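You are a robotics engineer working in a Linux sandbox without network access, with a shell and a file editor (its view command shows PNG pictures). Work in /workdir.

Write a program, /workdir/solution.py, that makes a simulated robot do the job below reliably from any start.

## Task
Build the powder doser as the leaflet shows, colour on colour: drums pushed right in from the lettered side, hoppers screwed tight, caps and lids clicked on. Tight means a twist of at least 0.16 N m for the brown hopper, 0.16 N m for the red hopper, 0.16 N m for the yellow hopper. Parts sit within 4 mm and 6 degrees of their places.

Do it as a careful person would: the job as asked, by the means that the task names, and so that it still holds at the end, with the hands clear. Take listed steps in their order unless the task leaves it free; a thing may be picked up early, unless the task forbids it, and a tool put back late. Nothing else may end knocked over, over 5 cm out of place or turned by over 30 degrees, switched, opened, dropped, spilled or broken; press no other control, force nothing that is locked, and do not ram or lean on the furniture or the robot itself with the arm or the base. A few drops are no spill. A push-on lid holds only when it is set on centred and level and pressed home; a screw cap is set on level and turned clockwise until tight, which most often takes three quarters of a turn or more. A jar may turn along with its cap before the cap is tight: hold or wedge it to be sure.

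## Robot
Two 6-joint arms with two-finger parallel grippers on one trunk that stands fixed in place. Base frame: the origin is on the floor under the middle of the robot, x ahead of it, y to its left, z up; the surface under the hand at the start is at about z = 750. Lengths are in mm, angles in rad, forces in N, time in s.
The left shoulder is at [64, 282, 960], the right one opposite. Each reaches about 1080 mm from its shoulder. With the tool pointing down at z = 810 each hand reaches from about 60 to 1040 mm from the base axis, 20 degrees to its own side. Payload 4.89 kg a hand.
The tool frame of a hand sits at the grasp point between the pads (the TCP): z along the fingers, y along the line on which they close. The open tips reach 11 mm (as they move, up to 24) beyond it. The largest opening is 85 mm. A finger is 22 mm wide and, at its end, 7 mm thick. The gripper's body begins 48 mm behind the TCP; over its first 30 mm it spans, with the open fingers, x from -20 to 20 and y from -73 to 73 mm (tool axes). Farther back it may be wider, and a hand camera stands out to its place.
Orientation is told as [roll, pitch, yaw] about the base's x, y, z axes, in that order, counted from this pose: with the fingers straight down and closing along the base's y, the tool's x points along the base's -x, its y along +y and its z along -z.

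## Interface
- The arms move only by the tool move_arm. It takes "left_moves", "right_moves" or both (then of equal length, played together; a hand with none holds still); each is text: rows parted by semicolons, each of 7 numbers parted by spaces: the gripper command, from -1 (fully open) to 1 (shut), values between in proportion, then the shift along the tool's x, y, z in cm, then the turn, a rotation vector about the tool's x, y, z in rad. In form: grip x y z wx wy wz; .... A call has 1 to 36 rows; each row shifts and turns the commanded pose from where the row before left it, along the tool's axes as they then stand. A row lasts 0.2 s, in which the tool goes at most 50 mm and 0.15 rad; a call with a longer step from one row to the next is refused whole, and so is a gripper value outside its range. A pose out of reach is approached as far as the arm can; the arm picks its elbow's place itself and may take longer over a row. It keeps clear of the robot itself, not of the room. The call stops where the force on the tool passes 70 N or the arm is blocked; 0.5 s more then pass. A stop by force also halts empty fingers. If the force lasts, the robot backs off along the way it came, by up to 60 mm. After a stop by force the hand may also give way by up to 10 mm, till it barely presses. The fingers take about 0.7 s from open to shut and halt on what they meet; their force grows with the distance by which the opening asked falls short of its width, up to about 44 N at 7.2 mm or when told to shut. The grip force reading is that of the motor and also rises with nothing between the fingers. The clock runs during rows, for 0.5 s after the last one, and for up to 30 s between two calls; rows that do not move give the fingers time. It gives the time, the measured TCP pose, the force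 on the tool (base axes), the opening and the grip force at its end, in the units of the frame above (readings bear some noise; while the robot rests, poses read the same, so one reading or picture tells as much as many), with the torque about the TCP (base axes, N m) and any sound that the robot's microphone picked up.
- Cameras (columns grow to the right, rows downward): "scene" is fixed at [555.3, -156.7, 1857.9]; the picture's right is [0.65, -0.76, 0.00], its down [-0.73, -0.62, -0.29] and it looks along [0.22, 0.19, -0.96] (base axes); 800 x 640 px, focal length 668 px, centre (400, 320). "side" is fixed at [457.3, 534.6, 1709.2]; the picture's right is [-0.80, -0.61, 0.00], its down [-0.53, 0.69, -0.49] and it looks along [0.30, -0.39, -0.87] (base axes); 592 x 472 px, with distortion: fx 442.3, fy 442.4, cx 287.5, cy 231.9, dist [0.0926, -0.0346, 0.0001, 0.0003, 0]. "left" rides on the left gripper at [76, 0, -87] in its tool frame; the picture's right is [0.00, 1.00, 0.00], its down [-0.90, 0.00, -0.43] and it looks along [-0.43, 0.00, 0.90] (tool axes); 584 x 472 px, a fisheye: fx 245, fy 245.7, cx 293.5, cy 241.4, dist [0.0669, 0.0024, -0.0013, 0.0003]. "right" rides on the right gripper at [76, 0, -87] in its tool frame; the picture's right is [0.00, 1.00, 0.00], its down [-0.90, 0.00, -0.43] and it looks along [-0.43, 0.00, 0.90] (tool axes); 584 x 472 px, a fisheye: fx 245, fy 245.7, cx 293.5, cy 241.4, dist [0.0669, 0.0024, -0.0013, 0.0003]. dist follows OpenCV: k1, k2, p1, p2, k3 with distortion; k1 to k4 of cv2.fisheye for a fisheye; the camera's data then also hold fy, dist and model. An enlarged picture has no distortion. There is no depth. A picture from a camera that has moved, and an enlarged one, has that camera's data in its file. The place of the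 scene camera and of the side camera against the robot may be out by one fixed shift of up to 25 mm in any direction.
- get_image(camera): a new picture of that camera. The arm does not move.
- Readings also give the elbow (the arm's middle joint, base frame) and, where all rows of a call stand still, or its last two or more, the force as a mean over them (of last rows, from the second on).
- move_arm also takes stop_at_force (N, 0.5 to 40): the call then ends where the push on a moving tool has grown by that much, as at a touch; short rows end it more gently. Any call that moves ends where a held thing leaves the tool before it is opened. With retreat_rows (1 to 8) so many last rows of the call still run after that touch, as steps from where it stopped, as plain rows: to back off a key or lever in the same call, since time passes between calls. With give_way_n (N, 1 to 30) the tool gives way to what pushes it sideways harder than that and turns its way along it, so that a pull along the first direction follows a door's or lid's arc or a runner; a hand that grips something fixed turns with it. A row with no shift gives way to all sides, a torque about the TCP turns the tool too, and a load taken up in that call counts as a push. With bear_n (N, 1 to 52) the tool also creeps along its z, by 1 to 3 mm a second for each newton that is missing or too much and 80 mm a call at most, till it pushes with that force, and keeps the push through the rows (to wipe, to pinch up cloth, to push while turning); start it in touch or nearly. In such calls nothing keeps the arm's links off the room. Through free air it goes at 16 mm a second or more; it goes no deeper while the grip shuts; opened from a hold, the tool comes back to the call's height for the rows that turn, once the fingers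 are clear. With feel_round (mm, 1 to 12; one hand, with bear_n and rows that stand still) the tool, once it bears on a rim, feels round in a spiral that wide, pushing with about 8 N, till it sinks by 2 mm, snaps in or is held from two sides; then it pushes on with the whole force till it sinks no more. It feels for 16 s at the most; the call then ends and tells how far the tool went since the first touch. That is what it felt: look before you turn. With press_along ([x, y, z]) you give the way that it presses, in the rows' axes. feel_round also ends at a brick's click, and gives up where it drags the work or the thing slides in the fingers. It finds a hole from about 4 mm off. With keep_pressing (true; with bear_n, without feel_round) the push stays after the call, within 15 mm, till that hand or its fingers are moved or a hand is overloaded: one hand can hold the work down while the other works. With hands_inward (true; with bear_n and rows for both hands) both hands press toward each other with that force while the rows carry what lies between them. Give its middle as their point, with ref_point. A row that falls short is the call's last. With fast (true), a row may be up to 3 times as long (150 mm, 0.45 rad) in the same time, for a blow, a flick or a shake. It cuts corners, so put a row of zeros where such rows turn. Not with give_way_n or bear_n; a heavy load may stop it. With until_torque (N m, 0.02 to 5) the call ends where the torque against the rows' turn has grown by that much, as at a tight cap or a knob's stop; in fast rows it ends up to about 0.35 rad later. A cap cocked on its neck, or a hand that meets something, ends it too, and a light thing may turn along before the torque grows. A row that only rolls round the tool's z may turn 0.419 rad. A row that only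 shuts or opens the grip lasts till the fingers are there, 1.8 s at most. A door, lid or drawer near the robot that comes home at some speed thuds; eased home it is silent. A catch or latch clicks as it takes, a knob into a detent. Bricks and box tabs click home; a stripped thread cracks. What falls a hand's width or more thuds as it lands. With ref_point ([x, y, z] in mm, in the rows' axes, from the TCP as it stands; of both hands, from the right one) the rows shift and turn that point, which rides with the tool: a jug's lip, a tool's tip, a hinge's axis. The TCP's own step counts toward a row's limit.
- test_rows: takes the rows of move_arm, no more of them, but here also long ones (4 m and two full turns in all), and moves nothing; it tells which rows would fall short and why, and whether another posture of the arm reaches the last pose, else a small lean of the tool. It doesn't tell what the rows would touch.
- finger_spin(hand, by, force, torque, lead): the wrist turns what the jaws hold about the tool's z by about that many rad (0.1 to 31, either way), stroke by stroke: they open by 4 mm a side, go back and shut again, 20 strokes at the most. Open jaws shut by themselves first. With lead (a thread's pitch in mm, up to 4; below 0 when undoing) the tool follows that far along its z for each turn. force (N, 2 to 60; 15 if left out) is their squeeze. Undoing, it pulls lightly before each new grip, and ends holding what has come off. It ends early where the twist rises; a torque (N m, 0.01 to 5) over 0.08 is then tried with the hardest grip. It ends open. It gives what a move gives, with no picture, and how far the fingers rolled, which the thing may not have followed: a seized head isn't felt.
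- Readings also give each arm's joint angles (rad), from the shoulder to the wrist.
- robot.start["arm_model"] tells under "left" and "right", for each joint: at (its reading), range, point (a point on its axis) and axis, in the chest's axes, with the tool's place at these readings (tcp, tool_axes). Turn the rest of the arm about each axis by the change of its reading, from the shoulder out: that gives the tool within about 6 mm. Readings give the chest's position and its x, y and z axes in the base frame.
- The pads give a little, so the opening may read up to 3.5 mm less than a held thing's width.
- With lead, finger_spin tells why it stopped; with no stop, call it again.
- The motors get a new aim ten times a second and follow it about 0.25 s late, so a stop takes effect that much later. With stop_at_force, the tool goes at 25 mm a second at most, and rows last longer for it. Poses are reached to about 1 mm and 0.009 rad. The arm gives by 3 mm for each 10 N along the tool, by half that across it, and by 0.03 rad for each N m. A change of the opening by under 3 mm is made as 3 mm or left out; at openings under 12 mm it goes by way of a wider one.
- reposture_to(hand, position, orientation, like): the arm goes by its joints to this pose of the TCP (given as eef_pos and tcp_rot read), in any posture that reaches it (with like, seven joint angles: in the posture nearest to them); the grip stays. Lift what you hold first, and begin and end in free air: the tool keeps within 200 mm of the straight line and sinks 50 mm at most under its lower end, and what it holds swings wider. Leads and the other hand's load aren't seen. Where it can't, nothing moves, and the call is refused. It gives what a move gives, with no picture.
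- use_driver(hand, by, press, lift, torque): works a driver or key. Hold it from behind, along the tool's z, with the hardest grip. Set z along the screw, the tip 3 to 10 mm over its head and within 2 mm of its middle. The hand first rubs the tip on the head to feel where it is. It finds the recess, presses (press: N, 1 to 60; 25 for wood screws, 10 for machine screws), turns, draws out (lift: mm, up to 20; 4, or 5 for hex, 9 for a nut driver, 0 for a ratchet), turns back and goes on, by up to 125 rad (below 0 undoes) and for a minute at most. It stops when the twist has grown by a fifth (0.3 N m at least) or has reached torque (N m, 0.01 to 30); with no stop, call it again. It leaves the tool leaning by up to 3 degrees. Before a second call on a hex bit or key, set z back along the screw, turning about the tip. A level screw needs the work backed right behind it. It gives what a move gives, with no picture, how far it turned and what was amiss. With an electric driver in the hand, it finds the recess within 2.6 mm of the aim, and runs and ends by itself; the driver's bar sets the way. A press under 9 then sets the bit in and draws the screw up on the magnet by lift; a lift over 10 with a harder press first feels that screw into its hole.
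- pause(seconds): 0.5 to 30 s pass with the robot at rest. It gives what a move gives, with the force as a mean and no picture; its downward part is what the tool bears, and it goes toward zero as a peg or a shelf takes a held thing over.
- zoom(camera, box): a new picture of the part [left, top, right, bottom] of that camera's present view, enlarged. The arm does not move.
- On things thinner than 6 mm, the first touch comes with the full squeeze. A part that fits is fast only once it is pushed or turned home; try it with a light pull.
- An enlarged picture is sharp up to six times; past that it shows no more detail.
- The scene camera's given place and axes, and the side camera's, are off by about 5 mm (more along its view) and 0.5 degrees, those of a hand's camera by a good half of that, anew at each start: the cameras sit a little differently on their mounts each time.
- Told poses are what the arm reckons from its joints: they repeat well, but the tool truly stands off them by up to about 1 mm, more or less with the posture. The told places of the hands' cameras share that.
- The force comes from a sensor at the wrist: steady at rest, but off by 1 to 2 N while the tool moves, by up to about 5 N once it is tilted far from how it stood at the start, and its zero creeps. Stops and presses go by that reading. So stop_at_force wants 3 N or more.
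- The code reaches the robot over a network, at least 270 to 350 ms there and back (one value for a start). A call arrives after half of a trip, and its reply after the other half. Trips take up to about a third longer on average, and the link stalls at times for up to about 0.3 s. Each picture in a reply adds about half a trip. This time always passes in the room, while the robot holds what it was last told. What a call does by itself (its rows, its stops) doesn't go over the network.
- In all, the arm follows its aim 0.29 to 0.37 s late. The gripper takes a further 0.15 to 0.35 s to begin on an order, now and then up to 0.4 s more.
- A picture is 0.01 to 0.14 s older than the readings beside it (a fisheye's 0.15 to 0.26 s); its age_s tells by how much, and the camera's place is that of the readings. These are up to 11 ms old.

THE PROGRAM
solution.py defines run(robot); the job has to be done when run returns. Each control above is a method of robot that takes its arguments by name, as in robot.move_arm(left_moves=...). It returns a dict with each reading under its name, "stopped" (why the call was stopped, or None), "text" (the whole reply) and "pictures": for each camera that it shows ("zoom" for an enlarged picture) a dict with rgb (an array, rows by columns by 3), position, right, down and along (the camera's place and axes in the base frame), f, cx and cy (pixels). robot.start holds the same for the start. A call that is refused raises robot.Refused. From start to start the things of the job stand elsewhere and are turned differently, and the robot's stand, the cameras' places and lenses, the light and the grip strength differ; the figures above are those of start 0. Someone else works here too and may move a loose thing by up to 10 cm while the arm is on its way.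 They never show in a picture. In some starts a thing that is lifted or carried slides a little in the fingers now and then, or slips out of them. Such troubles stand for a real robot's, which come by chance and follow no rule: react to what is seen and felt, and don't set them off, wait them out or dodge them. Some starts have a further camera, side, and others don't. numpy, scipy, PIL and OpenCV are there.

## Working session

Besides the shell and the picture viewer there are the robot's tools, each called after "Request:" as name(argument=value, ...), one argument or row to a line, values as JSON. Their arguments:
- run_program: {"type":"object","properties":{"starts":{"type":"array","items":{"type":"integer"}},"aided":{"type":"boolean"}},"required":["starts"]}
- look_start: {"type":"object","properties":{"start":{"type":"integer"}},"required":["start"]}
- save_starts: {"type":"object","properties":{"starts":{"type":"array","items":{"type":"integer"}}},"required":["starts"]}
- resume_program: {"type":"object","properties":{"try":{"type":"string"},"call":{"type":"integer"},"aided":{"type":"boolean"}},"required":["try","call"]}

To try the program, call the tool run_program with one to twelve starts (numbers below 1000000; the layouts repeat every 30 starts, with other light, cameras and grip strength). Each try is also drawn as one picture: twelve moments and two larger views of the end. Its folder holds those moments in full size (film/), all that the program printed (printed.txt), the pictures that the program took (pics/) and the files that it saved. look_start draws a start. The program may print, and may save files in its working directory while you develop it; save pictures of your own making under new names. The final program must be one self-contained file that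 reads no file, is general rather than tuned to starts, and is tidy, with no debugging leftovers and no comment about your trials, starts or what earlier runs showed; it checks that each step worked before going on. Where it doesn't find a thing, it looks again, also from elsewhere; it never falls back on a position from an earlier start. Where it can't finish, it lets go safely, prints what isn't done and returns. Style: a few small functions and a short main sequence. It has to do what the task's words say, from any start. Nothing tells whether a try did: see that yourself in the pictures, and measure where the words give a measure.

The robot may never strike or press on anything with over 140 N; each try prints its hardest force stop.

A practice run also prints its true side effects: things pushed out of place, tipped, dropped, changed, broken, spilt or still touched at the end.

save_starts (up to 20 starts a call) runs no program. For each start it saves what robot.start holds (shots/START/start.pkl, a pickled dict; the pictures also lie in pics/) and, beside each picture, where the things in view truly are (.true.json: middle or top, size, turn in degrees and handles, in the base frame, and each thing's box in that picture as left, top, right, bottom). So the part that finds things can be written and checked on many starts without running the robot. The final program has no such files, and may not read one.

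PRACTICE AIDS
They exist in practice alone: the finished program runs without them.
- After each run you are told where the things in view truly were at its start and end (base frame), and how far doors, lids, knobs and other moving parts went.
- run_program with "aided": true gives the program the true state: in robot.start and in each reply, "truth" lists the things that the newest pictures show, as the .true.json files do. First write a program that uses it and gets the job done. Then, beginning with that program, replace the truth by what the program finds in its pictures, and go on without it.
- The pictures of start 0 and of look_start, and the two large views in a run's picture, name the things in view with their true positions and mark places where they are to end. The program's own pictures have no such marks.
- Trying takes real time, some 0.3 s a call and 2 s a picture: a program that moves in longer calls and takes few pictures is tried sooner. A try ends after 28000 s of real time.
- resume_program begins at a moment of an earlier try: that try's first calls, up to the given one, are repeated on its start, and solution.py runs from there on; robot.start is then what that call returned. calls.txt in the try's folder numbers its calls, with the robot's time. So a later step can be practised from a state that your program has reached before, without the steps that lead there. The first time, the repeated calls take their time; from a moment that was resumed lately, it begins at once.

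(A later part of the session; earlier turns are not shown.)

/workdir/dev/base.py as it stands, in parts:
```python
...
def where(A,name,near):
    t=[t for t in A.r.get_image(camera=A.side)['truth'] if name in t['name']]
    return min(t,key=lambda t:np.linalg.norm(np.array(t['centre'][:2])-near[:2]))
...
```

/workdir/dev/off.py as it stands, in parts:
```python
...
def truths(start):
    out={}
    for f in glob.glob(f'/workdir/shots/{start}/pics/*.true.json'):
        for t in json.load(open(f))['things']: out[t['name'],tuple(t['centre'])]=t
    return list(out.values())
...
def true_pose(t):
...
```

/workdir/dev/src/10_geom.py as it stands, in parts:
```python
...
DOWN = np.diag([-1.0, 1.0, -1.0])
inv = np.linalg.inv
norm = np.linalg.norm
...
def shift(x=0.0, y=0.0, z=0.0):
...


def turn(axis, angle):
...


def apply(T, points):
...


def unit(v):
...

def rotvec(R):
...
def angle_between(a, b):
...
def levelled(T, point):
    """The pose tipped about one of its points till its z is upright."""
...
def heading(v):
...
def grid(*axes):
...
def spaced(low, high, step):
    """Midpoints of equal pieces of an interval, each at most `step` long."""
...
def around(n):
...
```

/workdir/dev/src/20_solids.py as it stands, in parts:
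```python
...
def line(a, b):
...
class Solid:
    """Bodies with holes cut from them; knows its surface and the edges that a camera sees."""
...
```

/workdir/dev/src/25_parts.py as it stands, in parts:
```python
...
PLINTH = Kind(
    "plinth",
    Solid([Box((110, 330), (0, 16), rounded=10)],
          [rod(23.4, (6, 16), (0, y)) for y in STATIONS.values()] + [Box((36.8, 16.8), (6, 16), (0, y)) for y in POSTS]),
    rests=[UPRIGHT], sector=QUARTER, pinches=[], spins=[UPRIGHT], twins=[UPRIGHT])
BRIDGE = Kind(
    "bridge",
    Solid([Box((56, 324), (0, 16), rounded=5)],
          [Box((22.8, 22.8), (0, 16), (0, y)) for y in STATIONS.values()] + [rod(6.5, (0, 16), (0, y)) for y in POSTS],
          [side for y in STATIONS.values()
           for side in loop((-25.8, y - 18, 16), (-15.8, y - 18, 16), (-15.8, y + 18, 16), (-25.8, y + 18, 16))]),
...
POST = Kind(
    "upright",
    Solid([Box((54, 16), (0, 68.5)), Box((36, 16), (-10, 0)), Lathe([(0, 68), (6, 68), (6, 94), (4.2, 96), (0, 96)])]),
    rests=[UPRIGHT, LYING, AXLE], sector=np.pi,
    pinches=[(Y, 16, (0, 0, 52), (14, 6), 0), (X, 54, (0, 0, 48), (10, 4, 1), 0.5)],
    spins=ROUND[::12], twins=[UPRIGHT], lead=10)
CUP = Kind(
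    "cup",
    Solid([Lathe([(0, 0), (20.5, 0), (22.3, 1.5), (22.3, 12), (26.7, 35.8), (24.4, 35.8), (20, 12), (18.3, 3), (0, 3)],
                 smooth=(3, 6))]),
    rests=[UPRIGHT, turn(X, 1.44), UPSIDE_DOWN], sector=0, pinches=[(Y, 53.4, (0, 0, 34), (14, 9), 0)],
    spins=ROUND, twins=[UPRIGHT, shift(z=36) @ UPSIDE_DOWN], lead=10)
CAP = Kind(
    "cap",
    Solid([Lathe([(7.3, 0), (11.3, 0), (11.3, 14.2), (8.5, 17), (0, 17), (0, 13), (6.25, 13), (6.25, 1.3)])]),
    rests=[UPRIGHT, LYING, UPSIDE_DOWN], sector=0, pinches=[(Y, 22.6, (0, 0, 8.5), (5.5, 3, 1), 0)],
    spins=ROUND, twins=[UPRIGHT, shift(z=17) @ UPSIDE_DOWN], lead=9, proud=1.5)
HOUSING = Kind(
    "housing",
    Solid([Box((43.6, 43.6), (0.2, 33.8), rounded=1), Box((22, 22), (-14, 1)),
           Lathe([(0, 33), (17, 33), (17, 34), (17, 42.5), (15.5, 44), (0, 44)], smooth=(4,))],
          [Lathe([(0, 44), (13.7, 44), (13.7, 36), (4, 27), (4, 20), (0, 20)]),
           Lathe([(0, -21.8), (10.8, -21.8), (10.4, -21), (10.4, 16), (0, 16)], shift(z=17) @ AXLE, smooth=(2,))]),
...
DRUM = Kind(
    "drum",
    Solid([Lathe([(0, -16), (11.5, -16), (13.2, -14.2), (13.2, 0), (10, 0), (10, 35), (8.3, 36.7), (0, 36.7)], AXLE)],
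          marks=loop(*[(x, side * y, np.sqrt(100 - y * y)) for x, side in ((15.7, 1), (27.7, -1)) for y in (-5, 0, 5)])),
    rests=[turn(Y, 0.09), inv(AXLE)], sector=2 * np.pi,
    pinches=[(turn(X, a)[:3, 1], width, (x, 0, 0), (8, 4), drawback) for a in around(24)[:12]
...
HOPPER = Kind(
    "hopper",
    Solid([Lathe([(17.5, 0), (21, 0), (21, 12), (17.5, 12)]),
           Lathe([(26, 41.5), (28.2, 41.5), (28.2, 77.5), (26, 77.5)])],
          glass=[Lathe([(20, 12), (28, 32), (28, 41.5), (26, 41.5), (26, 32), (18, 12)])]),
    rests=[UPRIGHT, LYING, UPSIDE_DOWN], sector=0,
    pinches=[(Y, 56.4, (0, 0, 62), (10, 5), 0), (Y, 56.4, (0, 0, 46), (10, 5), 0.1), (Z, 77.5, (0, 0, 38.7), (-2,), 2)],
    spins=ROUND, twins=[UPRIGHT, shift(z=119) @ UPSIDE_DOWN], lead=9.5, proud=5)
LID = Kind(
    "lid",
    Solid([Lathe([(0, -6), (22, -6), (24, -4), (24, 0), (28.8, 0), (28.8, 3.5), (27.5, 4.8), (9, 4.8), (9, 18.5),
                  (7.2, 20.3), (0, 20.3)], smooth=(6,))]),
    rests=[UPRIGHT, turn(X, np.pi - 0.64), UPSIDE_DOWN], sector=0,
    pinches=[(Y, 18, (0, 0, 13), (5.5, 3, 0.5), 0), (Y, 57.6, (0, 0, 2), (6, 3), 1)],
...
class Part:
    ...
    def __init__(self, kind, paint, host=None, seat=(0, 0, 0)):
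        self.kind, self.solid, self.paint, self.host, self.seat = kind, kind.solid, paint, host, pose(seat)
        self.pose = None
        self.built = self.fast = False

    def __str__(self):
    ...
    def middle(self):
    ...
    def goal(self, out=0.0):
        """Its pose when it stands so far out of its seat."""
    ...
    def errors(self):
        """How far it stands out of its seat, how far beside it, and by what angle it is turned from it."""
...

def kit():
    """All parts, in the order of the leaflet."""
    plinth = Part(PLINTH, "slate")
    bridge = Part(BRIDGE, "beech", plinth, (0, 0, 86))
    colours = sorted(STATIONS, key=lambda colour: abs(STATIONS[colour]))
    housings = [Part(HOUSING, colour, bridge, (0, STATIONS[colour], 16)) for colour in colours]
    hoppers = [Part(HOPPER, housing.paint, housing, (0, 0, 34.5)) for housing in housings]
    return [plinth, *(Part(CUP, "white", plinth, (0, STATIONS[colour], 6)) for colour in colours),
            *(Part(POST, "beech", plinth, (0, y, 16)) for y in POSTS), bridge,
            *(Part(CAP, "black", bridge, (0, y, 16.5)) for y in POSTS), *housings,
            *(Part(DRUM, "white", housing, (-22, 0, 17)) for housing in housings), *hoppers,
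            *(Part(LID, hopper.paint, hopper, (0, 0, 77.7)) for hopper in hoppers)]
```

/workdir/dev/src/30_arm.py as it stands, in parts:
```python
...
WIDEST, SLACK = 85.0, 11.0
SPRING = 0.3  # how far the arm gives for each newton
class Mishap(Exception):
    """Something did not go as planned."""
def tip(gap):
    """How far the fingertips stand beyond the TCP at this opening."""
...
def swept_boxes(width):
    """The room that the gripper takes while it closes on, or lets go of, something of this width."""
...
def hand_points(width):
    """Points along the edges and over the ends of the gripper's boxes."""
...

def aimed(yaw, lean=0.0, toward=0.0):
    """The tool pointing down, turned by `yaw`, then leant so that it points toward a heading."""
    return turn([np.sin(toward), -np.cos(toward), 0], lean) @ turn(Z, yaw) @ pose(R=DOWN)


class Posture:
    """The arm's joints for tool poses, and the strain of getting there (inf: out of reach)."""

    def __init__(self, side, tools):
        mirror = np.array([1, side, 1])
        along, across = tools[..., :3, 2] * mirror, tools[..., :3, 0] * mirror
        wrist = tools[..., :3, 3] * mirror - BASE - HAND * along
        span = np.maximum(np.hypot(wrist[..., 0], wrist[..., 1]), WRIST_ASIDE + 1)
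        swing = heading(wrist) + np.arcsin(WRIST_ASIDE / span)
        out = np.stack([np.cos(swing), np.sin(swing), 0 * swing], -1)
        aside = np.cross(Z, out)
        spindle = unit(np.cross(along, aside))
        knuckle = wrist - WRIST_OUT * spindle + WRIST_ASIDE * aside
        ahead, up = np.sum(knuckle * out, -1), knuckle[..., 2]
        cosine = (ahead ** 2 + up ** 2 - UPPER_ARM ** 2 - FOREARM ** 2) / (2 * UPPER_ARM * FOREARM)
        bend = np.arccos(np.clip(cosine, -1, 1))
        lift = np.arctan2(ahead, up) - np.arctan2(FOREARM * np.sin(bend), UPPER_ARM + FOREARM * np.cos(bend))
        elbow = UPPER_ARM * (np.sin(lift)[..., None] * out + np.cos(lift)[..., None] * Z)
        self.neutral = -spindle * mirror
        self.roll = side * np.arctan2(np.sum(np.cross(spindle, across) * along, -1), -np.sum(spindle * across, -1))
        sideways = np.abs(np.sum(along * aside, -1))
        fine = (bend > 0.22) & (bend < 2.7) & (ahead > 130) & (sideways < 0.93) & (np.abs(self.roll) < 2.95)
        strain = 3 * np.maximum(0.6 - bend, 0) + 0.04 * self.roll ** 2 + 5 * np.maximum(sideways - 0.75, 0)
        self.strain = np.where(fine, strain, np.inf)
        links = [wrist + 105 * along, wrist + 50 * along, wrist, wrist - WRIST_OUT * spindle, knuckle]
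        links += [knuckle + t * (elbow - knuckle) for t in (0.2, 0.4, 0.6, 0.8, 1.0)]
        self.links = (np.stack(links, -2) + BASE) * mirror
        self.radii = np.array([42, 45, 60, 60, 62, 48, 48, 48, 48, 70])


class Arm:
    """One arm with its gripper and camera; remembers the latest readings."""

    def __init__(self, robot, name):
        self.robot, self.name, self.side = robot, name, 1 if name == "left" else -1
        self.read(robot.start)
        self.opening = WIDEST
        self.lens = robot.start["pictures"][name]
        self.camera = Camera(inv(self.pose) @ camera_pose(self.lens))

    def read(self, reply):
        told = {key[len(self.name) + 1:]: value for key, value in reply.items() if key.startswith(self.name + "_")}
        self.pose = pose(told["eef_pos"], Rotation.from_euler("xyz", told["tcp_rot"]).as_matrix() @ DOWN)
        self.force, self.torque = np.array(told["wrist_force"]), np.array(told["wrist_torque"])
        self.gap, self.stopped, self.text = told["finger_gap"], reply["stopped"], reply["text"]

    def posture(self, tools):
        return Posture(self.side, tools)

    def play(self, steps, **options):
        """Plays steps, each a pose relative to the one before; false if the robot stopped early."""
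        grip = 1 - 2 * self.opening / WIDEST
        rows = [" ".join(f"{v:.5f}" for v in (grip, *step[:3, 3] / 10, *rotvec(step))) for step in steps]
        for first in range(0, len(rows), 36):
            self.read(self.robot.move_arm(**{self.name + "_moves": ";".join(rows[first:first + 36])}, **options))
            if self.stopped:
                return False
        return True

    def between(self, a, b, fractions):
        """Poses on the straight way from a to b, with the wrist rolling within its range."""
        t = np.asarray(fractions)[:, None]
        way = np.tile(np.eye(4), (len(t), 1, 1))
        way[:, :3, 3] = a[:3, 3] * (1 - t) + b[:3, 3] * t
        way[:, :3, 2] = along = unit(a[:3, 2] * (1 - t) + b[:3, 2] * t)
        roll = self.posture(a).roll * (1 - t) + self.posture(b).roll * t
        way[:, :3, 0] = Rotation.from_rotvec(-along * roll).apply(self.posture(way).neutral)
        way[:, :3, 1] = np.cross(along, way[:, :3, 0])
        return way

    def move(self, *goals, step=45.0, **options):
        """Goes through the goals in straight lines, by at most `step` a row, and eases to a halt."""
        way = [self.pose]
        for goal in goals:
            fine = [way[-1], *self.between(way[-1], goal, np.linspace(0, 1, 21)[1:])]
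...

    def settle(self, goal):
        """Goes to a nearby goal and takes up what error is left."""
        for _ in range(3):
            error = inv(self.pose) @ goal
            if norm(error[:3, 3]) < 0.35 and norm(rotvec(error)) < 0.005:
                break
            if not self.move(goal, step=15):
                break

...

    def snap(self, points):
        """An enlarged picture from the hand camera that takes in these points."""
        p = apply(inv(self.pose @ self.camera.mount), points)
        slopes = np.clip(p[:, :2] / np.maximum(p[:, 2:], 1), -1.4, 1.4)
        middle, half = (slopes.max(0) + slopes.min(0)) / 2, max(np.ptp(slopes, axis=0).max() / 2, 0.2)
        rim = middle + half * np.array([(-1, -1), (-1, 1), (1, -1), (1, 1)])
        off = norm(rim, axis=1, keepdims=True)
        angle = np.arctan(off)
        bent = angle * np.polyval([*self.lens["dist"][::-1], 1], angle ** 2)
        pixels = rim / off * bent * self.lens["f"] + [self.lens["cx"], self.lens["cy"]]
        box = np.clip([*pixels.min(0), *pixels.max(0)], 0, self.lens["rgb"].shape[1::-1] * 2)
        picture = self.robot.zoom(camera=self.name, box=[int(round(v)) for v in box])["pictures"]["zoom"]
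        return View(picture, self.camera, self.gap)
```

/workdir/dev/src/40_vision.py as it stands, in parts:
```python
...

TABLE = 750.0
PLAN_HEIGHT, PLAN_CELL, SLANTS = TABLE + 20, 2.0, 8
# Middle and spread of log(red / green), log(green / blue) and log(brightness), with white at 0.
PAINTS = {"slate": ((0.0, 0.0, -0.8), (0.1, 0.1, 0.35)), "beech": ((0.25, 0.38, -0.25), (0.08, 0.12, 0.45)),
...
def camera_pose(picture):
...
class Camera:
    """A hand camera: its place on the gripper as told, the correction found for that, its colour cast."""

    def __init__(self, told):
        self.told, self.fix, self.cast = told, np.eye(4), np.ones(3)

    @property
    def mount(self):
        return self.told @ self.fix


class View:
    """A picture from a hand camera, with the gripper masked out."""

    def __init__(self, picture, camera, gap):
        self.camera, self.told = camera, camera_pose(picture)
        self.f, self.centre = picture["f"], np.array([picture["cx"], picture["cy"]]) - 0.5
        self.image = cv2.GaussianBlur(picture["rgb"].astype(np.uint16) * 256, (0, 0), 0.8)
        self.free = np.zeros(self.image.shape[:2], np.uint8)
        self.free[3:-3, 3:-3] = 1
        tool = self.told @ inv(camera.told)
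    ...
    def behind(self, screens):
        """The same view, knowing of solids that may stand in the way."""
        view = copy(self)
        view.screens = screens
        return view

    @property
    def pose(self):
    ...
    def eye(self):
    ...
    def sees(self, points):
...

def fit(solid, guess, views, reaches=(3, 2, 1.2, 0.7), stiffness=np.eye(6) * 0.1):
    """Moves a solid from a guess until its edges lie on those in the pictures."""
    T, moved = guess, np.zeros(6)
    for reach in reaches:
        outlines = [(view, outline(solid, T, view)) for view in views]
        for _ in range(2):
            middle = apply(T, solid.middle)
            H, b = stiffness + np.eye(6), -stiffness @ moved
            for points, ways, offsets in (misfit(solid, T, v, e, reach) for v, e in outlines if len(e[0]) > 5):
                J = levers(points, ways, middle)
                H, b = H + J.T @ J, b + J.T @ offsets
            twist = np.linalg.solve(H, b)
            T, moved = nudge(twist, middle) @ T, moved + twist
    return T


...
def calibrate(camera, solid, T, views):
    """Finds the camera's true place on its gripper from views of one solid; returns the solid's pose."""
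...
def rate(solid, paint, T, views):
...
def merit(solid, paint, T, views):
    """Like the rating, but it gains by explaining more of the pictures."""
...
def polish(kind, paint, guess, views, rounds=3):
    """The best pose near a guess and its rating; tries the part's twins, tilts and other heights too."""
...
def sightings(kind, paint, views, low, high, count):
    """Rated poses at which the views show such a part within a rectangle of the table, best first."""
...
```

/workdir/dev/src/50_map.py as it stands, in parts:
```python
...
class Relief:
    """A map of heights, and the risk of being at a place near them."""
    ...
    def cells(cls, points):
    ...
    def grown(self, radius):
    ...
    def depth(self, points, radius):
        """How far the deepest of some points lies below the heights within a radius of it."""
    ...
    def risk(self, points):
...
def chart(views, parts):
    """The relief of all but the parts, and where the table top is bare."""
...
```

```bash
cd /workdir; sed -i 's/(Z, 77.5, (0, 0, 38.7), (-2,), 2)/(Z, 77.5, (0, 0, 38.7), (-8,), 2)/' dev/src/25_parts.py
python - <<'E'
p='/workdir/dev/src/30_arm.py';s=open(p).read()
a=s.index('class Arm:');b=s.index('    def between(')
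s=s[:a]+'''class Arm:
    """One arm with its gripper and camera; remembers the latest readings."""

    def __init__(self, robot, name):
        self.robot, self.name, self.side = robot, name, 1 if name == "left" else -1
        self.load = self.grip = self.other = None  # the part held, the tool's pose in its frame, the other arm
        self.opening, self.width, self.steadying, self.snaps = WIDEST, 0.0, False, 0
        self.rest = pose((430, 520 * self.side, 1050), DOWN)
        self.read(robot.start)
        self.lens = robot.start["pictures"][name]
        self.camera = Camera(inv(self.pose) @ camera_pose(self.lens))

    def read(self, reply):
        told = {key[len(self.name) + 1:]: value for key, value in reply.items() if key.startswith(self.name + "_")}
        self.pose = pose(told["eef_pos"], Rotation.from_euler("xyz", told["tcp_rot"]).as_matrix() @ DOWN)
        self.force, self.gap, self.stopped = np.array(told["wrist_force"]), told["finger_gap"], reply["stopped"] or ""
        self.snaps += "snap" in reply["text"]
        if self.load:
            self.load.pose = self.pose @ inv(self.grip)
            if "left the tool" in self.stopped or self.gap < self.width - 6:
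                lost, self.load = self.load, None
                raise Mishap(f"the {lost} slipped out of the fingers")

    def posture(self, tools):
        return Posture(self.side, tools)

    def play(self, steps, **options):
        """Plays steps, each a pose relative to the one before; false if the robot stopped early."""
        grip = 1 - 2 * self.opening / WIDEST
        rows = [" ".join(f"{v:.5f}" for v in (grip, *step[:3, 3] / 10, *rotvec(step))) for step in steps]
        for first in range(0, len(rows), 36):
            self.read(self.robot.move_arm(**{self.name + "_moves": ";".join(rows[first:first + 36])}, **options))
            if self.stopped:
                return False
        return True

'''+s[b:]
a=s.index('    def settle(');b=s.index('    def snap(')
s=s[:a]+'''    def go(self, *goals, **options):
        """A move that is meant to get through."""
        if not self.move(*goals, **options) or norm((self.pose - goals[-1])[:3, 3]) > 20:
            raise Mishap(f"the {self.name} arm was held up ({self.stopped or 'out of reach'})")

    def settle(self, goal):
        """Goes to a nearby goal and takes up what error is left."""
        for _ in range(3):
            error = inv(self.pose) @ goal
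            if norm(error[:3, 3]) < 0.35 and norm(rotvec(error)) < 0.005:
                break
            self.go(goal, step=15)

    def feel(self, goal, force, step=1.5):
        """Creeps toward a goal and eases off at a touch; true if it touched."""
        start, before = self.pose, self.force
        if self.move(goal, step=step, stop_at_force=force):
            return False
        back = unit((start - goal)[:3, 3])
        self.move(pose(back * np.clip(SPRING * ((self.force - before) @ back - 2), 0, 8)) @ self.pose, step=5)
        return True

    def jaws(self, opening):
        self.opening = float(np.clip(opening, 0, WIDEST))
        self.play([np.eye(4)] * 2)

'''+s[b:]
s=s.replace('''    def snap(self, points):''','''    def picture(self, points):''')
s=s.replace('''def aimed(yaw''','''def lean(tools):
    return angle_between(tools[..., :3, 2], -Z)


def aimed(yaw''').replace("def aimed(yaw, lean=0.0, toward=0.0):","def aimed(yaw, tilt=0.0, toward=0.0):").replace("-np.cos(toward), 0], lean)","-np.cos(toward), 0], tilt)")
s=s.replace('''class Posture:''','''def fingertip(aims, point, push):
    """Tool poses, turned like the aims, that bring the edge of the shut fingertips leading a push to a point."""
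    edges = np.clip(100 * aims[:, :3, 0] @ push, -11, 11)
    return np.array([pose(point) @ aim @ shift(-edge, 0, -tip(0)) for aim, edge in zip(aims, edges)])


class Posture:''')
open(p,'w').write(s)

p='/workdir/dev/src/40_vision.py';s=open(p).read()
s=s.replace('''def fit(solid''','''def springs(shifts, turns, R=np.eye(3)):
    """How stiffly a fit is tied to its guess, along and about the axes R."""
    axes = np.kron(np.eye(2), R)
    return axes @ np.diag([*shifts, *turns]) @ axes.T


def fit(solid''')
s=s.replace('''        return self.told @ self.fix

''','''        return self.told @ self.fix

    def balance(self, views):
        """Takes the colour cast from the bright parts of its views."""
        colours = np.vstack([view.image[::8, ::8].reshape(-1, 3) / view.white for view in views])
        bright = colours[colours.min(1) > 0.6]
        self.cast = np.median(bright / bright.max(1, keepdims=True), 0)

''',1)
s=s.replace('''        view.screens = screens
        return view
''','''        view.screens = screens
        vars(view).pop("plan", None)
        return view
''')
open(p,'w').write(s)
E
cat > dev/src/55_bench.py <<'E'
# ---------------------------------------------------------------- getting about

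BACK = shift(z=-70)
WORST = 25.0


class Bench:
    """The table with the kit on it, and the two arms that work there."""

    def __init__(self, robot):
        self.arms = left, right = Arm(robot, "left"), Arm(robot, "right")
        left.other, right.other = right, left
        self.parts = kit()
        self.plinth, self.bridge = (part for part in self.parts if part.kind in (PLINTH, BRIDGE))
        self.ground, self.bare = np.full(Relief.SHAPE, TABLE, np.float32), np.zeros(Relief.SHAPE, bool)
        self.shunned = []  # tool poses at which the hand met something

    def others(self, *parts):
        return [part for part in self.parts if part.pose is not None and part not in parts]

    def heights(self, *without):
        """The heights of the parts that lie about or are built in."""
        hulls = [part.hull for part in self.others(*without, *(arm.load for arm in self.arms))]
        return Relief.of(np.vstack([np.zeros(3), *hulls])).grown(2)

    def relief(self, *without):
        hulls = [part.hull for part in self.others(*without, *(arm.load for arm in self.arms))]
        return Relief(np.maximum(self.ground, Relief.of(np.vstack([np.zeros(3), *hulls])).heights))

    def arm_near(self, point):
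        return self.arms[int(point[1] < 0)]

    def put(self, part, T):
        """Notes a part's pose; what is built on it goes along."""
        for guest in self.parts:
            if guest.host is part and guest.built:
                self.put(guest, T @ inv(part.pose) @ guest.pose)
        part.pose = T


def links_depth(posture, relief):
    return relief.depth(posture.links - posture.radii[:, None] * Z, 40)


def effort(bench, arm, tools, widths, relief):
    """How unwelcome it is to bring the hand to each of these poses and away again (inf: impossible)."""
    shape, tools = tools.shape[:-2], tools.reshape(-1, 4, 4)
    widths, posture = np.broadcast_to(widths, shape).ravel(), arm.posture(tools)
    cost = np.max([posture.strain] + [arm.posture(T).strain for T in (tools @ BACK, shift(z=50) @ tools)], 0)
    cost += lean(tools) ** 2 + (np.maximum(-arm.side * tools[:, 1, 3], 0) / 250) ** 2
    cost += np.maximum(links_depth(posture, relief), 0) / 5
    for shunned in bench.shunned:
        cost += 2.0 * (norm((tools - shunned)[:, :3] @ [[60, 0], [0, 0], [0, 60], [1, 1]], axis=(1, 2)) < 40)
    cost[cost > 8] = np.inf
    for width in np.unique(widths):
        points = np.vstack([hand_points(float(width)), hand_points(float(width))[::3] - 30 * Z])
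        open_ = np.flatnonzero(np.isfinite(cost) & (widths == width))
        for batch in np.array_split(open_, len(open_) // 150 + 1):
            cost[batch] += relief.risk(apply(tools[batch], points))
    return cost.reshape(shape)


def easiest(cost):
    """The index of the least cost."""
    index = np.unravel_index(np.argmin(cost), cost.shape)
    if cost[index] > WORST:
        raise Mishap("there is no safe way to get at it")
    return index


def route_cost(arm, route, points, relief):
    way = [arm.between(a, b, spaced(0, 1, 30 / max(stride(a, b), 1))) for a, b in zip(route, route[1:])]
    weights = np.concatenate([np.full(len(w), stride(a, b) / len(w)) for w, a, b in zip(way, route, route[1:])])
    way = np.vstack(way)
    posture, swept = arm.posture(way), apply(way, points)
    depths = relief.depth(swept, 20) + 20, 10 * (relief.depth(swept, 4) + 3), 5 * links_depth(posture, relief)
    return weights @ (1 + np.minimum(posture.strain, 1000) + np.maximum(depths, 0).sum(0) / 2)


def stride(a, b):
    return max(norm((a - b)[:3, 3]), 100 * norm(rotvec(inv(a) @ b)))


def travel(bench, arm, goal):
    """Takes the hand and its load to a goal, over and round what stands in the way."""
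    if not arm.other.steadying and stride(arm.other.pose, arm.other.rest) > 30 and goal is not arm.rest:
        travel(bench, arm.other, arm.other.rest)
    relief, points = bench.relief(), hand_points(float(round(max(arm.gap, arm.opening))))[::2]
    if arm.load:
        points = np.vstack([points, apply(inv(arm.grip), arm.load.solid.hull[::7])])
    routes = [[arm.pose, *(shift(min(near - T[0, 3], 0), 0, max(high - T[2, 3], 0)) @ T for T in (arm.pose, goal)), goal]
              for near, high in product((2000, 860, 740, 600), (0, 900, 950, 1000, 1060, 1130))]
    route = min(routes, key=lambda route: route_cost(arm, route, points, relief))
    arm.go(*(T for T, after in zip(route[1:], route[2:]) if min(stride(T, after), stride(T, arm.pose)) > 1), goal)


# ---------------------------------------------------------------- finding the parts

AIMS = np.array([aimed(yaw, *tilt) for yaw in around(12)
                 for tilt in [(0, 0), *product((0.3, 0.6, 0.85), (-1.4, -0.7, 0, 0.7, 1.4))]])
SURE, POOR = 0.4, 0.2  # ratings above which a part counts as found, and below which as missing
RESTING = springs((0.1, 0.1, 10), (300, 300, 1))


def window(arm, half, up):
    """Two points that span a square window of the hand camera's view."""
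    return apply(arm.pose @ arm.camera.mount, 100 * np.array([(half, half - up, 1), (-half, -half - up, 1)]))


def facing(arm, aims, point, distance, ahead):
    """Tool poses that have a point in the camera's sight; `ahead` moves it toward the fingers' line."""
    mount = arm.camera.mount
    return pose(point) @ aims @ pose(-mount[:3, 3] - distance * unit(mount[:3, 2] + ahead * Z))


def overview(bench, offset=0.0):
    """Pictures of the whole table, each arm taking its half."""
    views = []
    for arm in bench.arms:
        arm.opening = WIDEST
        travel(bench, arm, arm.rest)
    for arm in bench.arms:
        columns, own = [(525, 0.25), (375, 0.12), (225, 0), (75, 0)], []
        for x, forward in ((560, 0), (690, 0), (800, 0.15), (900, 0.45)):
            for y, outward in columns:
                tilt = np.array([forward, arm.side * outward])
                travel(bench, arm, shift(x - offset, arm.side * (y - offset), 1050) @ aimed(0, norm(tilt), heading(tilt)))
                own.append(arm.picture(window(arm, 0.58, 0.16)))
            columns.reverse()
        arm.camera.balance(own)
        views += own
    return views


def adjust_camera(bench, arm, views):
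    """Calibrates an arm's camera on the plinth."""
    plinth = bench.plinth
    views = [v for v in views if v.camera is arm.camera and v.sees(plinth.hull).mean() > 0.3]
    for yaw in (0, 1.4, 0.7, -0.7, -1.4):
        aims = np.array([aimed(yaw, tilt, -0.4 * arm.side) for tilt in np.arange(0.35 * (abs(yaw) == 0.7), 1, 0.1)])
        tools = facing(arm, aims, plinth.middle + 60 * arm.side * Y, 240, 1)
        tool = tools[np.argmin(np.maximum(arm.posture(tools).strain, 0.6))]
        travel(bench, arm, tool)
        views.append(arm.picture(window(arm, 0.42, 0.2)))
    plinth.pose = calibrate(arm.camera, plinth.solid, plinth.pose, views)
    arm.go(shift(z=100) @ arm.pose, arm.rest)


def unexplained(bench, part, T):
    """Whether a sighting of a part lies clear of the other parts."""
    hull = apply(T, part.solid.hull)
    return np.mean(bench.heights(part)[Relief.cells(hull)] > hull[:, 2] - 1) < 0.4


def survey(bench):
    """Finds all parts, and charts what else stands on the table."""
    for offset in (0, 40):
        views = overview(bench, offset)
        found = sightings(PLINTH, bench.plinth.paint, views, *AREA, 1)
        if found and found[0][0] > POOR:
            break
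    else:
        raise Mishap("the plinth is not to be seen")
    bench.plinth.pose = found[0][1]
    for arm in bench.arms:
        adjust_camera(bench, arm, views)
    views = [view.behind([]) for view in views]
    for kind in (BRIDGE, POST, CUP, HOUSING, HOPPER, LID, DRUM, CAP):
        for paint in dict.fromkeys(part.paint for part in bench.parts if part.kind is kind):
            alike = sorted((p for p in bench.parts if (p.kind, p.paint) == (kind, paint)), key=lambda p: p.station)
            poses = [T for _, T in sightings(kind, paint, views, *AREA, len(alike)) if unexplained(bench, alike[0], T)]
            for part, T in zip(alike, sorted(poses[:len(alike)], key=lambda T: T[1, 3])):
                part.pose = T
    bench.ground, bench.bare = chart(views, bench.others())


def look(bench, arm, point, radius, earlier):
    """A picture of a ball of space, from a side that the earlier ones have not shown."""
    relief, distance = bench.relief(), 170 + 0.9 * radius
    tools = facing(arm, AIMS, point, distance, 0.3)
    rays = unit((tools @ arm.camera.mount)[:, :3, 3] - point)
    sight = point + rays[:, None] * np.linspace(min(radius, 60), distance, 20)[:, None]
    cost = effort(bench, arm, tools, WIDEST, relief) + 4 * (angle_between(rays, Z) - 0.55) ** 2
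    cost += np.clip(relief.depth(sight, 4) / 10, 0, 3) + 0.1 * abs(arm.posture(tools).roll - arm.posture(arm.pose).roll)
    cost += sum(3 * np.exp(-(angle_between(rays, view.eye - point) / 0.6) ** 2) for view in earlier)
    arm.opening = WIDEST
    travel(bench, arm, tools[easiest(cost)])
    return arm.picture(point + (radius + 15) * Solid.OUTLOOKS)


def screened(bench, part, view):
    """The view, knowing of the other parts that may hide some of this one."""
    sight = np.linspace(part.middle, view.eye, 12)
    return view.behind([(other.solid, other.pose) for other in bench.others(part)
                        if norm(sight - other.middle, axis=1).min() < other.solid.radius + part.solid.radius])


def refit(bench, part, views):
    """Corrects the pose of a part that has stayed where it was; false if the views do not bear that out."""
    guess = levelled(part.pose, part.solid.middle) if part.home else part.pose
    T = fit(part.solid, guess, views, (4, 2.5, 1.5, 1, 0.7), RESTING)
    if rate(part.solid, part.paint, T, views) < max(POOR, 0.6 * part.rating) or stride(T, guess) > 12:
        return False
    bench.put(part, T)
    return True


def glance(bench, arm, part, spot):
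    """Takes a last look at a part round one spot of it, from where the hand stands."""
    hull = part.hull[norm(part.hull - spot, axis=1) < 110]
    if not refit(bench, part, [screened(bench, part, arm.picture(np.vstack([hull - 12, hull + 12])))]):
        raise Mishap(f"the {part} is not where it was")


def unmistakable(part, T, views):
    """Whether the views tell a pose from those twins of it that matter."""
    rivals = [T @ twin for twin in part.kind.twins if norm(rotvec(twin)) > 0.8]
    merits = [merit(part.solid, part.paint, U, views) for U in [T] + rivals]
    return merits[0] > 1.03 * max(merits[1:], default=0)


def examine(bench, part):
    """Looks closely at the place where a part is thought to be; gives the best pose there and its rating."""
    arm, views = bench.arm_near(part.middle), []
    while len(views) < 4:
        views.append(look(bench, arm, part.middle, part.solid.radius, views))
        if len(views) < 2:
            continue
        if part.built and part.host:
            refit(bench, part.host, [screened(bench, part.host, view) for view in views])
        seen = [screened(bench, part, view) for view in views]
        T = fit(part.solid, part.pose, seen)
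        rating = rate(part.solid, part.paint, T, seen)
        if part.built and rating > SURE and part.kind is not HOUSING:
            break
        rating, T = polish(part.kind, part.paint, T, seen)
        if rating < POOR or unmistakable(part, T, seen):
            break
    return rating, T


def search(bench, part):
    """Places where a missing part may be: first round where it was, then all over the table."""
    if part.pose is not None:
        point, views = np.r_[part.middle[:2], PLAN_HEIGHT], []
        for _ in range(4):
            views.append(look(bench, bench.arm_near(point), point, 140 + part.solid.radius / 3, views))
        yield sightings(part.kind, part.paint, views, point[:2] - 145, point[:2] + 145, 2)
    yield sightings(part.kind, part.paint, overview(bench, 40), *AREA, 3)


def locate(bench, part):
    """Finds out just where a part is."""
    known = part.pose is not None
    found = [examine(bench, part)] if known else [(0, None)]
    if found[0][0] < (POOR if part.built else SURE):
        for places in search(bench, part):
            before = part.pose
            for T in [T for rating, T in places if rating > POOR / 2 and unexplained(bench, part, T)][:2]:
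                part.pose = T
                found.append(examine(bench, part))
                if found[-1][0] > SURE:
                    break
            part.pose = before
            if max(rating for rating, _ in found) > POOR:
                break
    part.rating, T = max(found, key=lambda pair: pair[0])
    if part.rating < POOR:
        raise Mishap(f"the {part} is not to be seen")
    bench.put(part, T) if known else setattr(part, "pose", T)
    if part.host:
        part.built = part.built and part.entered
    if not part.built:
        under = Relief.of(part.hull).grown(8) > 0
        bench.ground[under] = np.minimum(bench.ground[under], max(part.hull[:, 2].min(), TABLE))


E
python - <<'E'
p='/workdir/dev/src/25_parts.py';s=open(p).read()
s=s.replace('''        self.pose = None
        self.built = self.fast = False
''','''        self.station = seat[1] + (host.station if host else 0)
        self.pose, self.rating = None, 0.0
        self.built, self.fast = host is None, not kind.proud  # set into its seat; driven home
''')
s=s.replace('''def kit():''','''    @property
    def entered(self):
        out, aside, angle = self.errors()
        return out < self.kind.proud + max(3.5, self.kind.lead / 4) and aside < 5 and angle < 0.17

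    @property
    def home(self):
        if not self.built or not self.host:
            return self.built
        out, aside, angle = self.errors()
        return self.fast and np.hypot(out, aside) < 2.8 and angle < 0.085


def kit():''').replace('''angle


    @property
    def entered''','''angle

    @property
    def entered''')
open(p,'w').write(s)
p='/workdir/dev/src/40_vision.py';s=open(p).read()
s=s.replace("TABLE = 750.0\n","TABLE = 750.0\nAREA = (420, -660), (1160, 660)\n")
open(p,'w').write(s)
E
```

```text
(no output)
```

```bash
cd /workdir; cat > dev/src/60_handling.py <<'E'
# ---------------------------------------------------------------- choosing grips

REGRASP = 2.5


def stance_efforts(kind, grips, widths):
    """The effort of holding a part by each grip (columns) while it lies on a bare table in each stance (rows)."""
    tools = kind.stances[:, None, None] @ np.array(kind.spins)[:, None] @ grips
    low = np.zeros(tools.shape[:-2])
    for width in np.unique(widths):
        corners = np.vstack([grid(*box.T) for box in swept_boxes(width)])
        for stance, row in zip(tools, low):
            row[:, widths == width] = (stance[:, widths == width, 2] @ np.c_[corners, np.ones(len(corners))].T).min(-1)
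    return np.where((low > 1) & (lean(tools) < 1), lean(tools) ** 2 + 0.6 * (low < 2.4), np.inf).min(1)


def seat_efforts(bench, arm, part, grips, widths):
    """The effort of seating a part, for each of its spins (rows) and each grip (columns)."""
    tools = part.goal(part.kind.proud) @ np.array(part.kind.spins)[:, None] @ grips
    cost = effort(bench, arm, tools, widths, bench.relief(part))
    if part.kind is DRUM:
        wrists = tools[..., :3, 3] - 200 * tools[..., :3, 2]
        cost += (np.maximum(arm.side * (bench.bridge.middle[1] - wrists[..., 1]) - 20, 0) / 15) ** 2
    return cost


def pick_efforts(bench, arm, part):
    grips, widths, drawbacks = part.kind.grips
    tools = part.pose @ np.array(part.kind.spins)[:, None] @ grips
    return effort(bench, arm, tools, widths, bench.relief(part)) + drawbacks


def plan(bench, part):
    """The first grip on the cheapest way to a part's seat, and what it costs to go on from each stance."""
    grips, widths, drawbacks = part.kind.grips
    seats = np.array([seat_efforts(bench, arm, part, grips, widths).min(0) for arm in bench.arms])
    stances = stance_efforts(part.kind, grips, widths)
    detours = np.inf
    for _ in range(3):
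        onward = REGRASP + (stances + drawbacks + np.minimum(seats.min(0), detours)).min(1)
        detours = (stances + onward[:, None]).min(0)
    picks = np.array([pick_efforts(bench, arm, part) for arm in bench.arms])
    return easiest(picks + np.minimum(seats, detours)[:, None]), onward


# ---------------------------------------------------------------- picking and placing

SLIDES = [shift(x, 0, z) for x, z in ((0, 0), (5, 0), (-5, 0), (0, 5), (0, -5), (10, 0), (-10, 0), (0, 10))]
SLIDES += [shift(z=14) @ turn(Y, a) @ shift(z=-14) for a in (0.2, -0.2, 0.45, -0.45)]
HOPS = np.array([(0, 0), (1, 0), (-0.5, 0.87), (-0.5, -0.87), (-1, 0), (0.5, -0.87), (0.5, 0.87)])


def reach_for(bench, arm, part, grip, opening):
    """Brings the open fingers round a part, after a last look at it."""
    arm.opening = min(opening, WIDEST)
    travel(bench, arm, part.pose @ grip @ BACK)
    glance(bench, arm, part, (part.pose @ grip)[:3, 3])
    tool = part.pose @ grip
    arm.settle(tool @ BACK @ shift(z=12))
    if arm.feel(tool, 5, step=4):
        bench.shunned.append(tool)
        raise Mishap(f"the fingers met something on their way to the {part}")
    arm.settle(tool)


def clasp(arm, part, width):
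    arm.jaws(0)
    if abs(arm.gap - width) > 3:
        raise Mishap(f"the fingers missed the {part}")


def weigh_up(arm, view):
    """Measures how the load sits between the fingers."""
    part, tied = arm.load, springs((0.1, 3, 0.1), (30, 1, 30), arm.pose[:3, :3])
    fits = [fit(part.solid, arm.pose @ slide @ inv(arm.grip), [view], stiffness=tied) for slide in SLIDES]
    merits = np.array([merit(part.solid, part.paint, T, [view]) for T in fits])
    merits[0] *= 1.1
    if rate(part.solid, part.paint, fits[merits.argmax()], [view]) > POOR:
        part.pose = fits[merits.argmax()]
        arm.grip = inv(part.pose) @ arm.pose


def pick(bench, part, side, spin, index):
    """Takes a part up by one of its grips; gives the arm that holds it."""
    arm, (grips, widths, _) = bench.arms[side], part.kind.grips
    grip, width = part.kind.spins[spin] @ grips[index], float(widths[index])
    reach_for(bench, arm, part, grip, width + SLACK)
    clasp(arm, part, width)
    arm.load, arm.grip, arm.width, part.built = part, grip, width, False
    arm.go(shift(z=45) @ arm.pose, step=15)
    weigh_up(arm, arm.picture(part.hull + 8 * Solid.OUTLOOKS[::9, None].reshape(-1, 1, 3) if False else margin(part.hull)))
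    return arm


def let_go(arm):
    """Opens the fingers a little and draws them back."""
    arm.load, arm.steadying = None, False
    arm.jaws(max(arm.gap + SLACK * (arm.opening < arm.gap - 1), arm.opening))
    arm.go(arm.pose @ BACK, step=20)


def free_spots(bench, part):
    """The best few places on bare table in front of the plinth."""
    free = bench.bare & (bench.heights(part) == 0)
    room = cv2.distanceTransform(free.astype(np.uint8), cv2.DIST_L2, 5) * Relief.CELL
    offsets = grid(range(-280, -110, 20), range(-200, 201, 25))
    spots = np.c_[bench.plinth.middle[:2] + offsets, np.full(len(offsets), TABLE)]
    cost = np.maximum(100 - room[Relief.cells(spots)], 0) + 0.1 * norm(spots[:, :2] - (600, 0), axis=1)
    return spots[np.argsort(cost)[:12:3]]


def set_down(bench, arm, stance=None):
    """Sets the load down on a free spot: in a given stance, or else in the easiest."""
    part, kind, relief = arm.load, arm.load.kind, bench.relief()
    stance = stance_efforts(kind, arm.grip[None], np.array([arm.width])).argmin() if stance is None else stance
    spins = kind.stances[stance] @ kind.spins
    spin = spins[lean(spins @ arm.grip).argmin()]
    places = np.array([pose(spot) @ T @ spin for spot in free_spots(bench, part) for T in ROUND])
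    cost = effort(bench, arm, places @ arm.grip, arm.width, relief)
    cost += np.maximum(relief.depth(apply(places, part.solid.hull[::3]), 10) - 1, 0)
    cost += (norm(rotvec(inv(part.pose) @ places), axis=1) * part.solid.radius / 250) ** 2
    tool = places[easiest(cost)] @ arm.grip
    travel(bench, arm, shift(z=30) @ tool)
    arm.settle(shift(z=14) @ tool)
    if not arm.feel(shift(z=-12) @ tool, 4):
        bench.shunned.append(tool)
        raise Mishap(f"nothing bears the {part} there")
    let_go(arm)


def fetch(bench, part):
    """Takes a part up in a grip that suits its seat, setting it down and taking it anew where that is needed."""
    for _ in range(5):
        choice, onward = plan(bench, part)
        arm = pick(bench, part, *choice)
        held = arm.grip[None], np.array([arm.width])
        detours = stance_efforts(part.kind, *held)[:, 0] + onward
        if seat_efforts(bench, arm, part, *held).min() < min(detours.min(), WORST):
            return arm
        set_down(bench, arm, detours.argmin())
        locate(bench, part)
    raise Mishap(f"no grip on the {part} suits its seat")


def steady(bench, worker):
    """Has the other hand hold the far end of the bridge."""
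    arm, bridge = worker.other, bench.bridge
    if not arm.steadying:
        inward = -arm.side * QUARTER
        grip = shift(0, arm.side * POSTS[0], 3) @ aimed(inward, 0.4, inward) @ shift(z=-tip(56))
        reach_for(bench, arm, bridge, grip, 72)
        arm.steadying = True
        clasp(arm, bridge, 56)


def line_up(bench, arm, views):
    """Measures the load and its host in one picture, taken from where the hand stands."""
    part, host = arm.load, arm.load.host
    hull = host.hull[norm(host.hull - part.goal()[:3, 3], axis=1) < 75 + part.solid.radius / 2]
    view = arm.picture(margin(np.vstack([part.hull, hull])))
    weigh_up(arm, view)
    views.append(screened(bench, host, view))
    if not refit(bench, host, views):
        host.rating = 0.0
        raise Mishap(f"the {host} is not where it was")


def join(bench, arm):
    """Sets the load into its seat, trying round the measured place until it goes in, and lets go."""
    part, kind = arm.load, arm.load.kind
    spin = kind.spins[easiest(seat_efforts(bench, arm, part, arm.grip[None], arm.width))[0]]
    across = part.host.pose[:3, 1:3] if kind is DRUM else part.host.pose[:3, :2]

    def tool(out, hop=(0, 0)):
        return pose(across @ hop) @ part.goal(out) @ spin @ arm.grip

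    travel(bench, arm, tool(kind.lead + 35))
    if kind is DRUM:
        steady(bench, arm)
    for spread in (1.0, 2.0):
        views = []
        for clear in (35, 8):
            arm.settle(tool(kind.lead + clear))
            line_up(bench, arm, views)
        for hop in spread * HOPS:
            arm.settle(tool(kind.lead + 3, hop))
            arm.feel(tool(kind.proud - 3 * (kind is not DRUM), hop), 6, step=1.3)
            if part.errors()[0] < kind.proud + min(3.0, (kind.lead - kind.proud) / 2):
                part.built = True
                return let_go(arm)
            arm.go(pose(part.way_out * (kind.lead + 3 - part.errors()[0])) @ arm.pose, step=10)
    raise Mishap(f"the {part} does not go in")


# ---------------------------------------------------------------- driving parts home

UPRIGHT_AIMS = np.array([aimed(yaw) for yaw in around(12)])


def press(bench, arm, part):
    """Clicks a cap or a lid on with the shut fingertips."""
    glance(bench, arm, part, part.middle)
    tools = fingertip(UPRIGHT_AIMS, apply(part.pose, (part.solid.high[2] - 1) * Z), -Z)
    cost = effort(bench, arm, tools, 0, bench.relief(part)) + 0.2 * norm(rotvec(inv(arm.pose) @ tools), axis=1)
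    tool, snaps, arm.opening = tools[easiest(cost)], arm.snaps, 0
    travel(bench, arm, shift(z=25) @ tool)
    arm.settle(shift(z=7) @ tool)
    if arm.feel(shift(z=-6) @ tool, 4):
        for force in (28, 50):
            if arm.snaps == snaps:
                arm.play([np.eye(4)] * 8, bear_n=force)
    arm.go(shift(z=45) @ tool, step=15)
    part.fast = part.fast or arm.snaps > snaps


def screw(bench, arm, part):
    """Screws a hopper tight while the other hand holds the bridge."""
    top = part.pose @ shift(z=58)
    tools = pose(top[:3, 3]) @ UPRIGHT_AIMS @ shift(z=-tip(56))
    tool = tools[easiest(effort(bench, arm, tools, 56, bench.relief(part)))]
    travel(bench, arm, tool @ BACK)
    steady(bench, arm)
    reach_for(bench, arm, part, inv(part.pose) @ tool, 67)
    for _ in range(4):
        arm.read(arm.robot.finger_spin(hand=arm.name, by=7, force=30, torque=0.3, lead=3))
        if arm.stopped:
            break
    part.fast, arm.opening = "torque asked" in arm.stopped, arm.gap
    part.pose = part.goal() @ pose(R=(inv(part.goal()) @ part.pose)[:3, :3])
    let_go(arm)


def pinch(bench, arm, part):
    """Slides a drum home by closing the fingers across its knob and the back of its housing."""
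    steady(bench, arm)
    housing, span = part.host, 60.2
    grip = part.seat @ shift(span / 2 - 16, 0, -6) @ aimed(-arm.side * QUARTER) @ shift(z=-tip(span))
    reach_for(bench, arm, housing, shift(x=-max(part.errors()[0] / 2 - 1, 0)) @ grip, WIDEST)
    arm.go(housing.pose @ grip, step=2)
    for opening in (76, 68, 0):
        arm.jaws(opening)
    part.fast = abs(arm.gap - span) < 2
    part.pose = pose(part.way_out * (arm.gap - span - part.errors()[0])) @ part.pose
    let_go(arm)


def poke(bench, arm, part):
    """Pushes a drum home with a fingertip, where its hopper is in the way of a pinch."""
    steady(bench, arm)
    aims = np.array([aimed(yaw, 0.8, heading(-part.way_out)) for yaw in (0, np.pi)])
    grips = inv(part.host.pose) @ fingertip(aims, apply(part.goal(), -16 * X), -part.way_out)
    clear = shift(x=-part.errors()[0] - 8)
    grip = grips[easiest(effort(bench, arm, part.host.pose @ clear @ grips, 0, bench.relief(part)))]
    reach_for(bench, arm, part.host, clear @ grip, 0)
    arm.feel(part.host.pose @ shift(x=0.7) @ grip, 4, step=1)
    part.fast, part.pose = True, pose(-part.way_out * part.errors()[0]) @ part.pose
    arm.go(arm.pose @ BACK, step=20)


def drive_home(bench, part):
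    """Finishes a joint that needs more than setting in."""
    arm = bench.arms[int(part.station < 0)] if part.station else max(bench.arms, key=lambda a: stride(a.pose, a.rest) * (not a.steadying))
    covered = any(other.built and other.host is part.host and other is not part for other in bench.parts)
    finish = {CAP: press, LID: press, HOPPER: screw, DRUM: poke if covered else pinch}.get(part.kind)
    if finish:
        finish(bench, arm, part)


# ---------------------------------------------------------------- making room to work

FARTHEST_PULL = 45


def drag(bench, part, distance, wall):
    """Pulls a flat part toward the robot by a fingertip in its middle hole, whose wall is so far from the middle."""
    aims = np.array([aimed(yaw, tilt) for yaw in (0, np.pi) for tilt in (0.5, 0.65, 0.8)])
    tools = fingertip(aims, apply(part.pose, np.array([7 - wall, 0, 9])), -Z)
    side, index = easiest(np.array([effort(bench, arm, tools, 0, bench.relief(part)) for arm in bench.arms]))
    arm, grip = bench.arms[side], inv(part.pose) @ tools[index]
    reach_for(bench, arm, part, shift(z=14) @ grip, 0)
    if not arm.feel(part.pose @ grip, 5):
        start = arm.pose
        arm.move(shift(x=-distance - 5) @ start, step=3, stop_at_force=35)
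        bench.put(part, shift(x=min(arm.pose[0, 3] - start[0, 3] + 5, 0)) @ part.pose)
        arm.go(shift(x=3) @ arm.pose, step=3)
    arm.go(shift(z=50) @ arm.pose, step=15)


def clear_way(bench, part, distance):
    """Sets aside the loose parts that lie where a flat part is to be pulled."""
    path = Relief.of(np.vstack([apply(shift(x=-d) @ part.pose, part.solid.hull) for d in (0, distance + 8)])).grown(4)
    for other in bench.others(bench.plinth, bench.bridge):
        if other.kind is not POST and path[Relief.cells(other.hull)].any():
            locate(bench, other)
            choice = easiest(np.array([pick_efforts(bench, arm, other) for arm in bench.arms]))
            set_down(bench, pick(bench, other, *choice))


def reachable(bench, tools):
    return np.min([arm.posture(tools).strain for arm in bench.arms], 0).max() < 0.75


def draw_near(bench, part, points, room, wall):
    """Pulls a flat part toward the robot, by no more than there is room for, till points over it can be reached."""
    tools = np.array([pose(apply(part.pose, np.array(point)), DOWN) for point in points])
    pulls = [d for d in range(0, int(room), 5) if reachable(bench, shift(x=-d) @ tools)]
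    distance = min(pulls, default=room)
    if distance >= 5:
        clear_way(bench, part, distance)
        drag(bench, part, distance, wall)
        locate(bench, part)
    return distance < 5 or ...


E
export OMP_NUM_THREADS=1; python - <<'E'
exec(open('/workdir/dev/off.py').read())
for s in range(20):
    tr=truths(s);P=[t for t in tr if 'plinth' in t['name']][0];B=[t for t in tr if 'bridge' in t['name']][0]
    TP,TB=true_pose(P),true_pose(B)
    def st(p): return min(float(Posture(side,pose(p,DOWN)).strain) for side in (1,-1))
    def st1(p,side): return float(Posture(side,pose(p,DOWN)).strain)
    out=[]
    for d in (0,15,30,45):
        out.append('%.2f'%max(st1(apply(TP,np.array([0,85,285.]))-d*X,1),st(apply(TP,np.array([0,0,285.]))-d*X),st1(apply(TP,np.array([0,-85,285.]))-d*X,-1)))
    o2=['%.2f'%st(apply(TB,np.array([0,0,75.]))-d*X) for d in (0,15,30,45,60,75)]
    print(s,TP[:2,3].round(),TB[:2,3].round(),out,o2)
E
```

```text
0 [864.  52.] [989.  56.] ['inf', 'inf', 'inf', '0.83'] ['inf', 'inf', 'inf', 'inf', 'inf', 'inf']
1 [795.   0.] [916.   2.] ['0.62', '0.23', '0.01', '0.01'] ['inf', 'inf', 'inf', '1.00', '0.45', '0.07']
2 [833. -54.] [968. -53.] ['inf', '0.73', '0.30', '0.00'] ['inf', 'inf', 'inf', 'inf', 'inf', '0.88']
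3 [767.   6.] [875.   0.] ['0.01', '0.01', '0.01', '0.01'] ['inf', '0.60', '0.18', '0.00', '0.00', '0.01']
4 [845.  50.] [963.  52.] ['inf', 'inf', '0.66', '0.25'] ['inf', 'inf', 'inf', 'inf', 'inf', '0.70']
5 [726.  52.] [865.  43.] ['0.00', '0.01', '0.01', '0.01'] ['0.15', '0.00', '0.00', '0.00', '0.00', '0.00']
6 [749.  -8.] [865.  -9.] ['0.01', '0.01', '0.01', '0.01'] ['0.62', '0.19', '0.00', '0.00', '0.00', '0.00']
7 [739. -46.] [880. -45.] ['0.00', '0.00', '0.00', '0.01'] ['0.54', '0.12', '0.00', '0.00', '0.00', '0.00']
8 [745. 100.] [874.  89.] ['0.01', '0.01', '0.01', '0.01'] ['0.00', '0.00', '0.00', '0.00', '0.00', '0.00']
9 [745.  50.] [875.  50.] ['0.00', '0.00', '0.01', '0.01'] ['0.32', '0.00', '0.00', '0.00', '0.00', '0.00']
10 [694. -53.] [825. -50.] ['0.01', '0.01', '0.01', '0.01'] ['0.00', '0.00', '0.00', '0.00', '0.00', '0.00']
11 [724. 103.] [871. 100.] ['0.01', '0.01', '0.01', '0.01'] ['0.00', '0.00', '0.00', '0.00', '0.00', '0.00']
12 [798.  45.] [925.  50.] ['0.25', '0.00', '0.00', '0.00'] ['inf', 'inf', '1.05', '0.46', '0.07', '0.00']
13 [755.  56.] [868.  67.] ['0.00', '0.00', '0.01', '0.01'] ['0.00', '0.00', '0.00', '0.00', '0.00', '0.00']
14 [695.  50.] [819.  44.] ['0.01', '0.01', '0.01', '0.01'] ['0.00', '0.00', '0.00', '0.00', '0.00', '0.00']
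15 [745.  50.] [881.  59.] ['0.00', '0.00', '0.01', '0.01'] ['0.38', '0.00', '0.00', '0.00', '0.00', '0.00']
16 [745.  50.] [872.  49.] ['0.00', '0.00', '0.01', '0.01'] ['0.25', '0.00', '0.00', '0.00', '0.00', '0.00']
17 [745.   1.] [879.  14.] ['0.01', '0.01', '0.01', '0.01'] ['1.10', '0.50', '0.10', '0.00', '0.00', '0.00']
18 [782. 103.] [921. 112.] ['0.64', '0.25', '0.01', '0.01'] ['1.11', '0.49', '0.07', '0.00', '0.00', '0.00']
19 [851. -43.] [965. -33.] ['inf', 'inf', '0.85', '0.38'] ['inf', 'inf', 'inf', 'inf', 'inf', 'inf']
```

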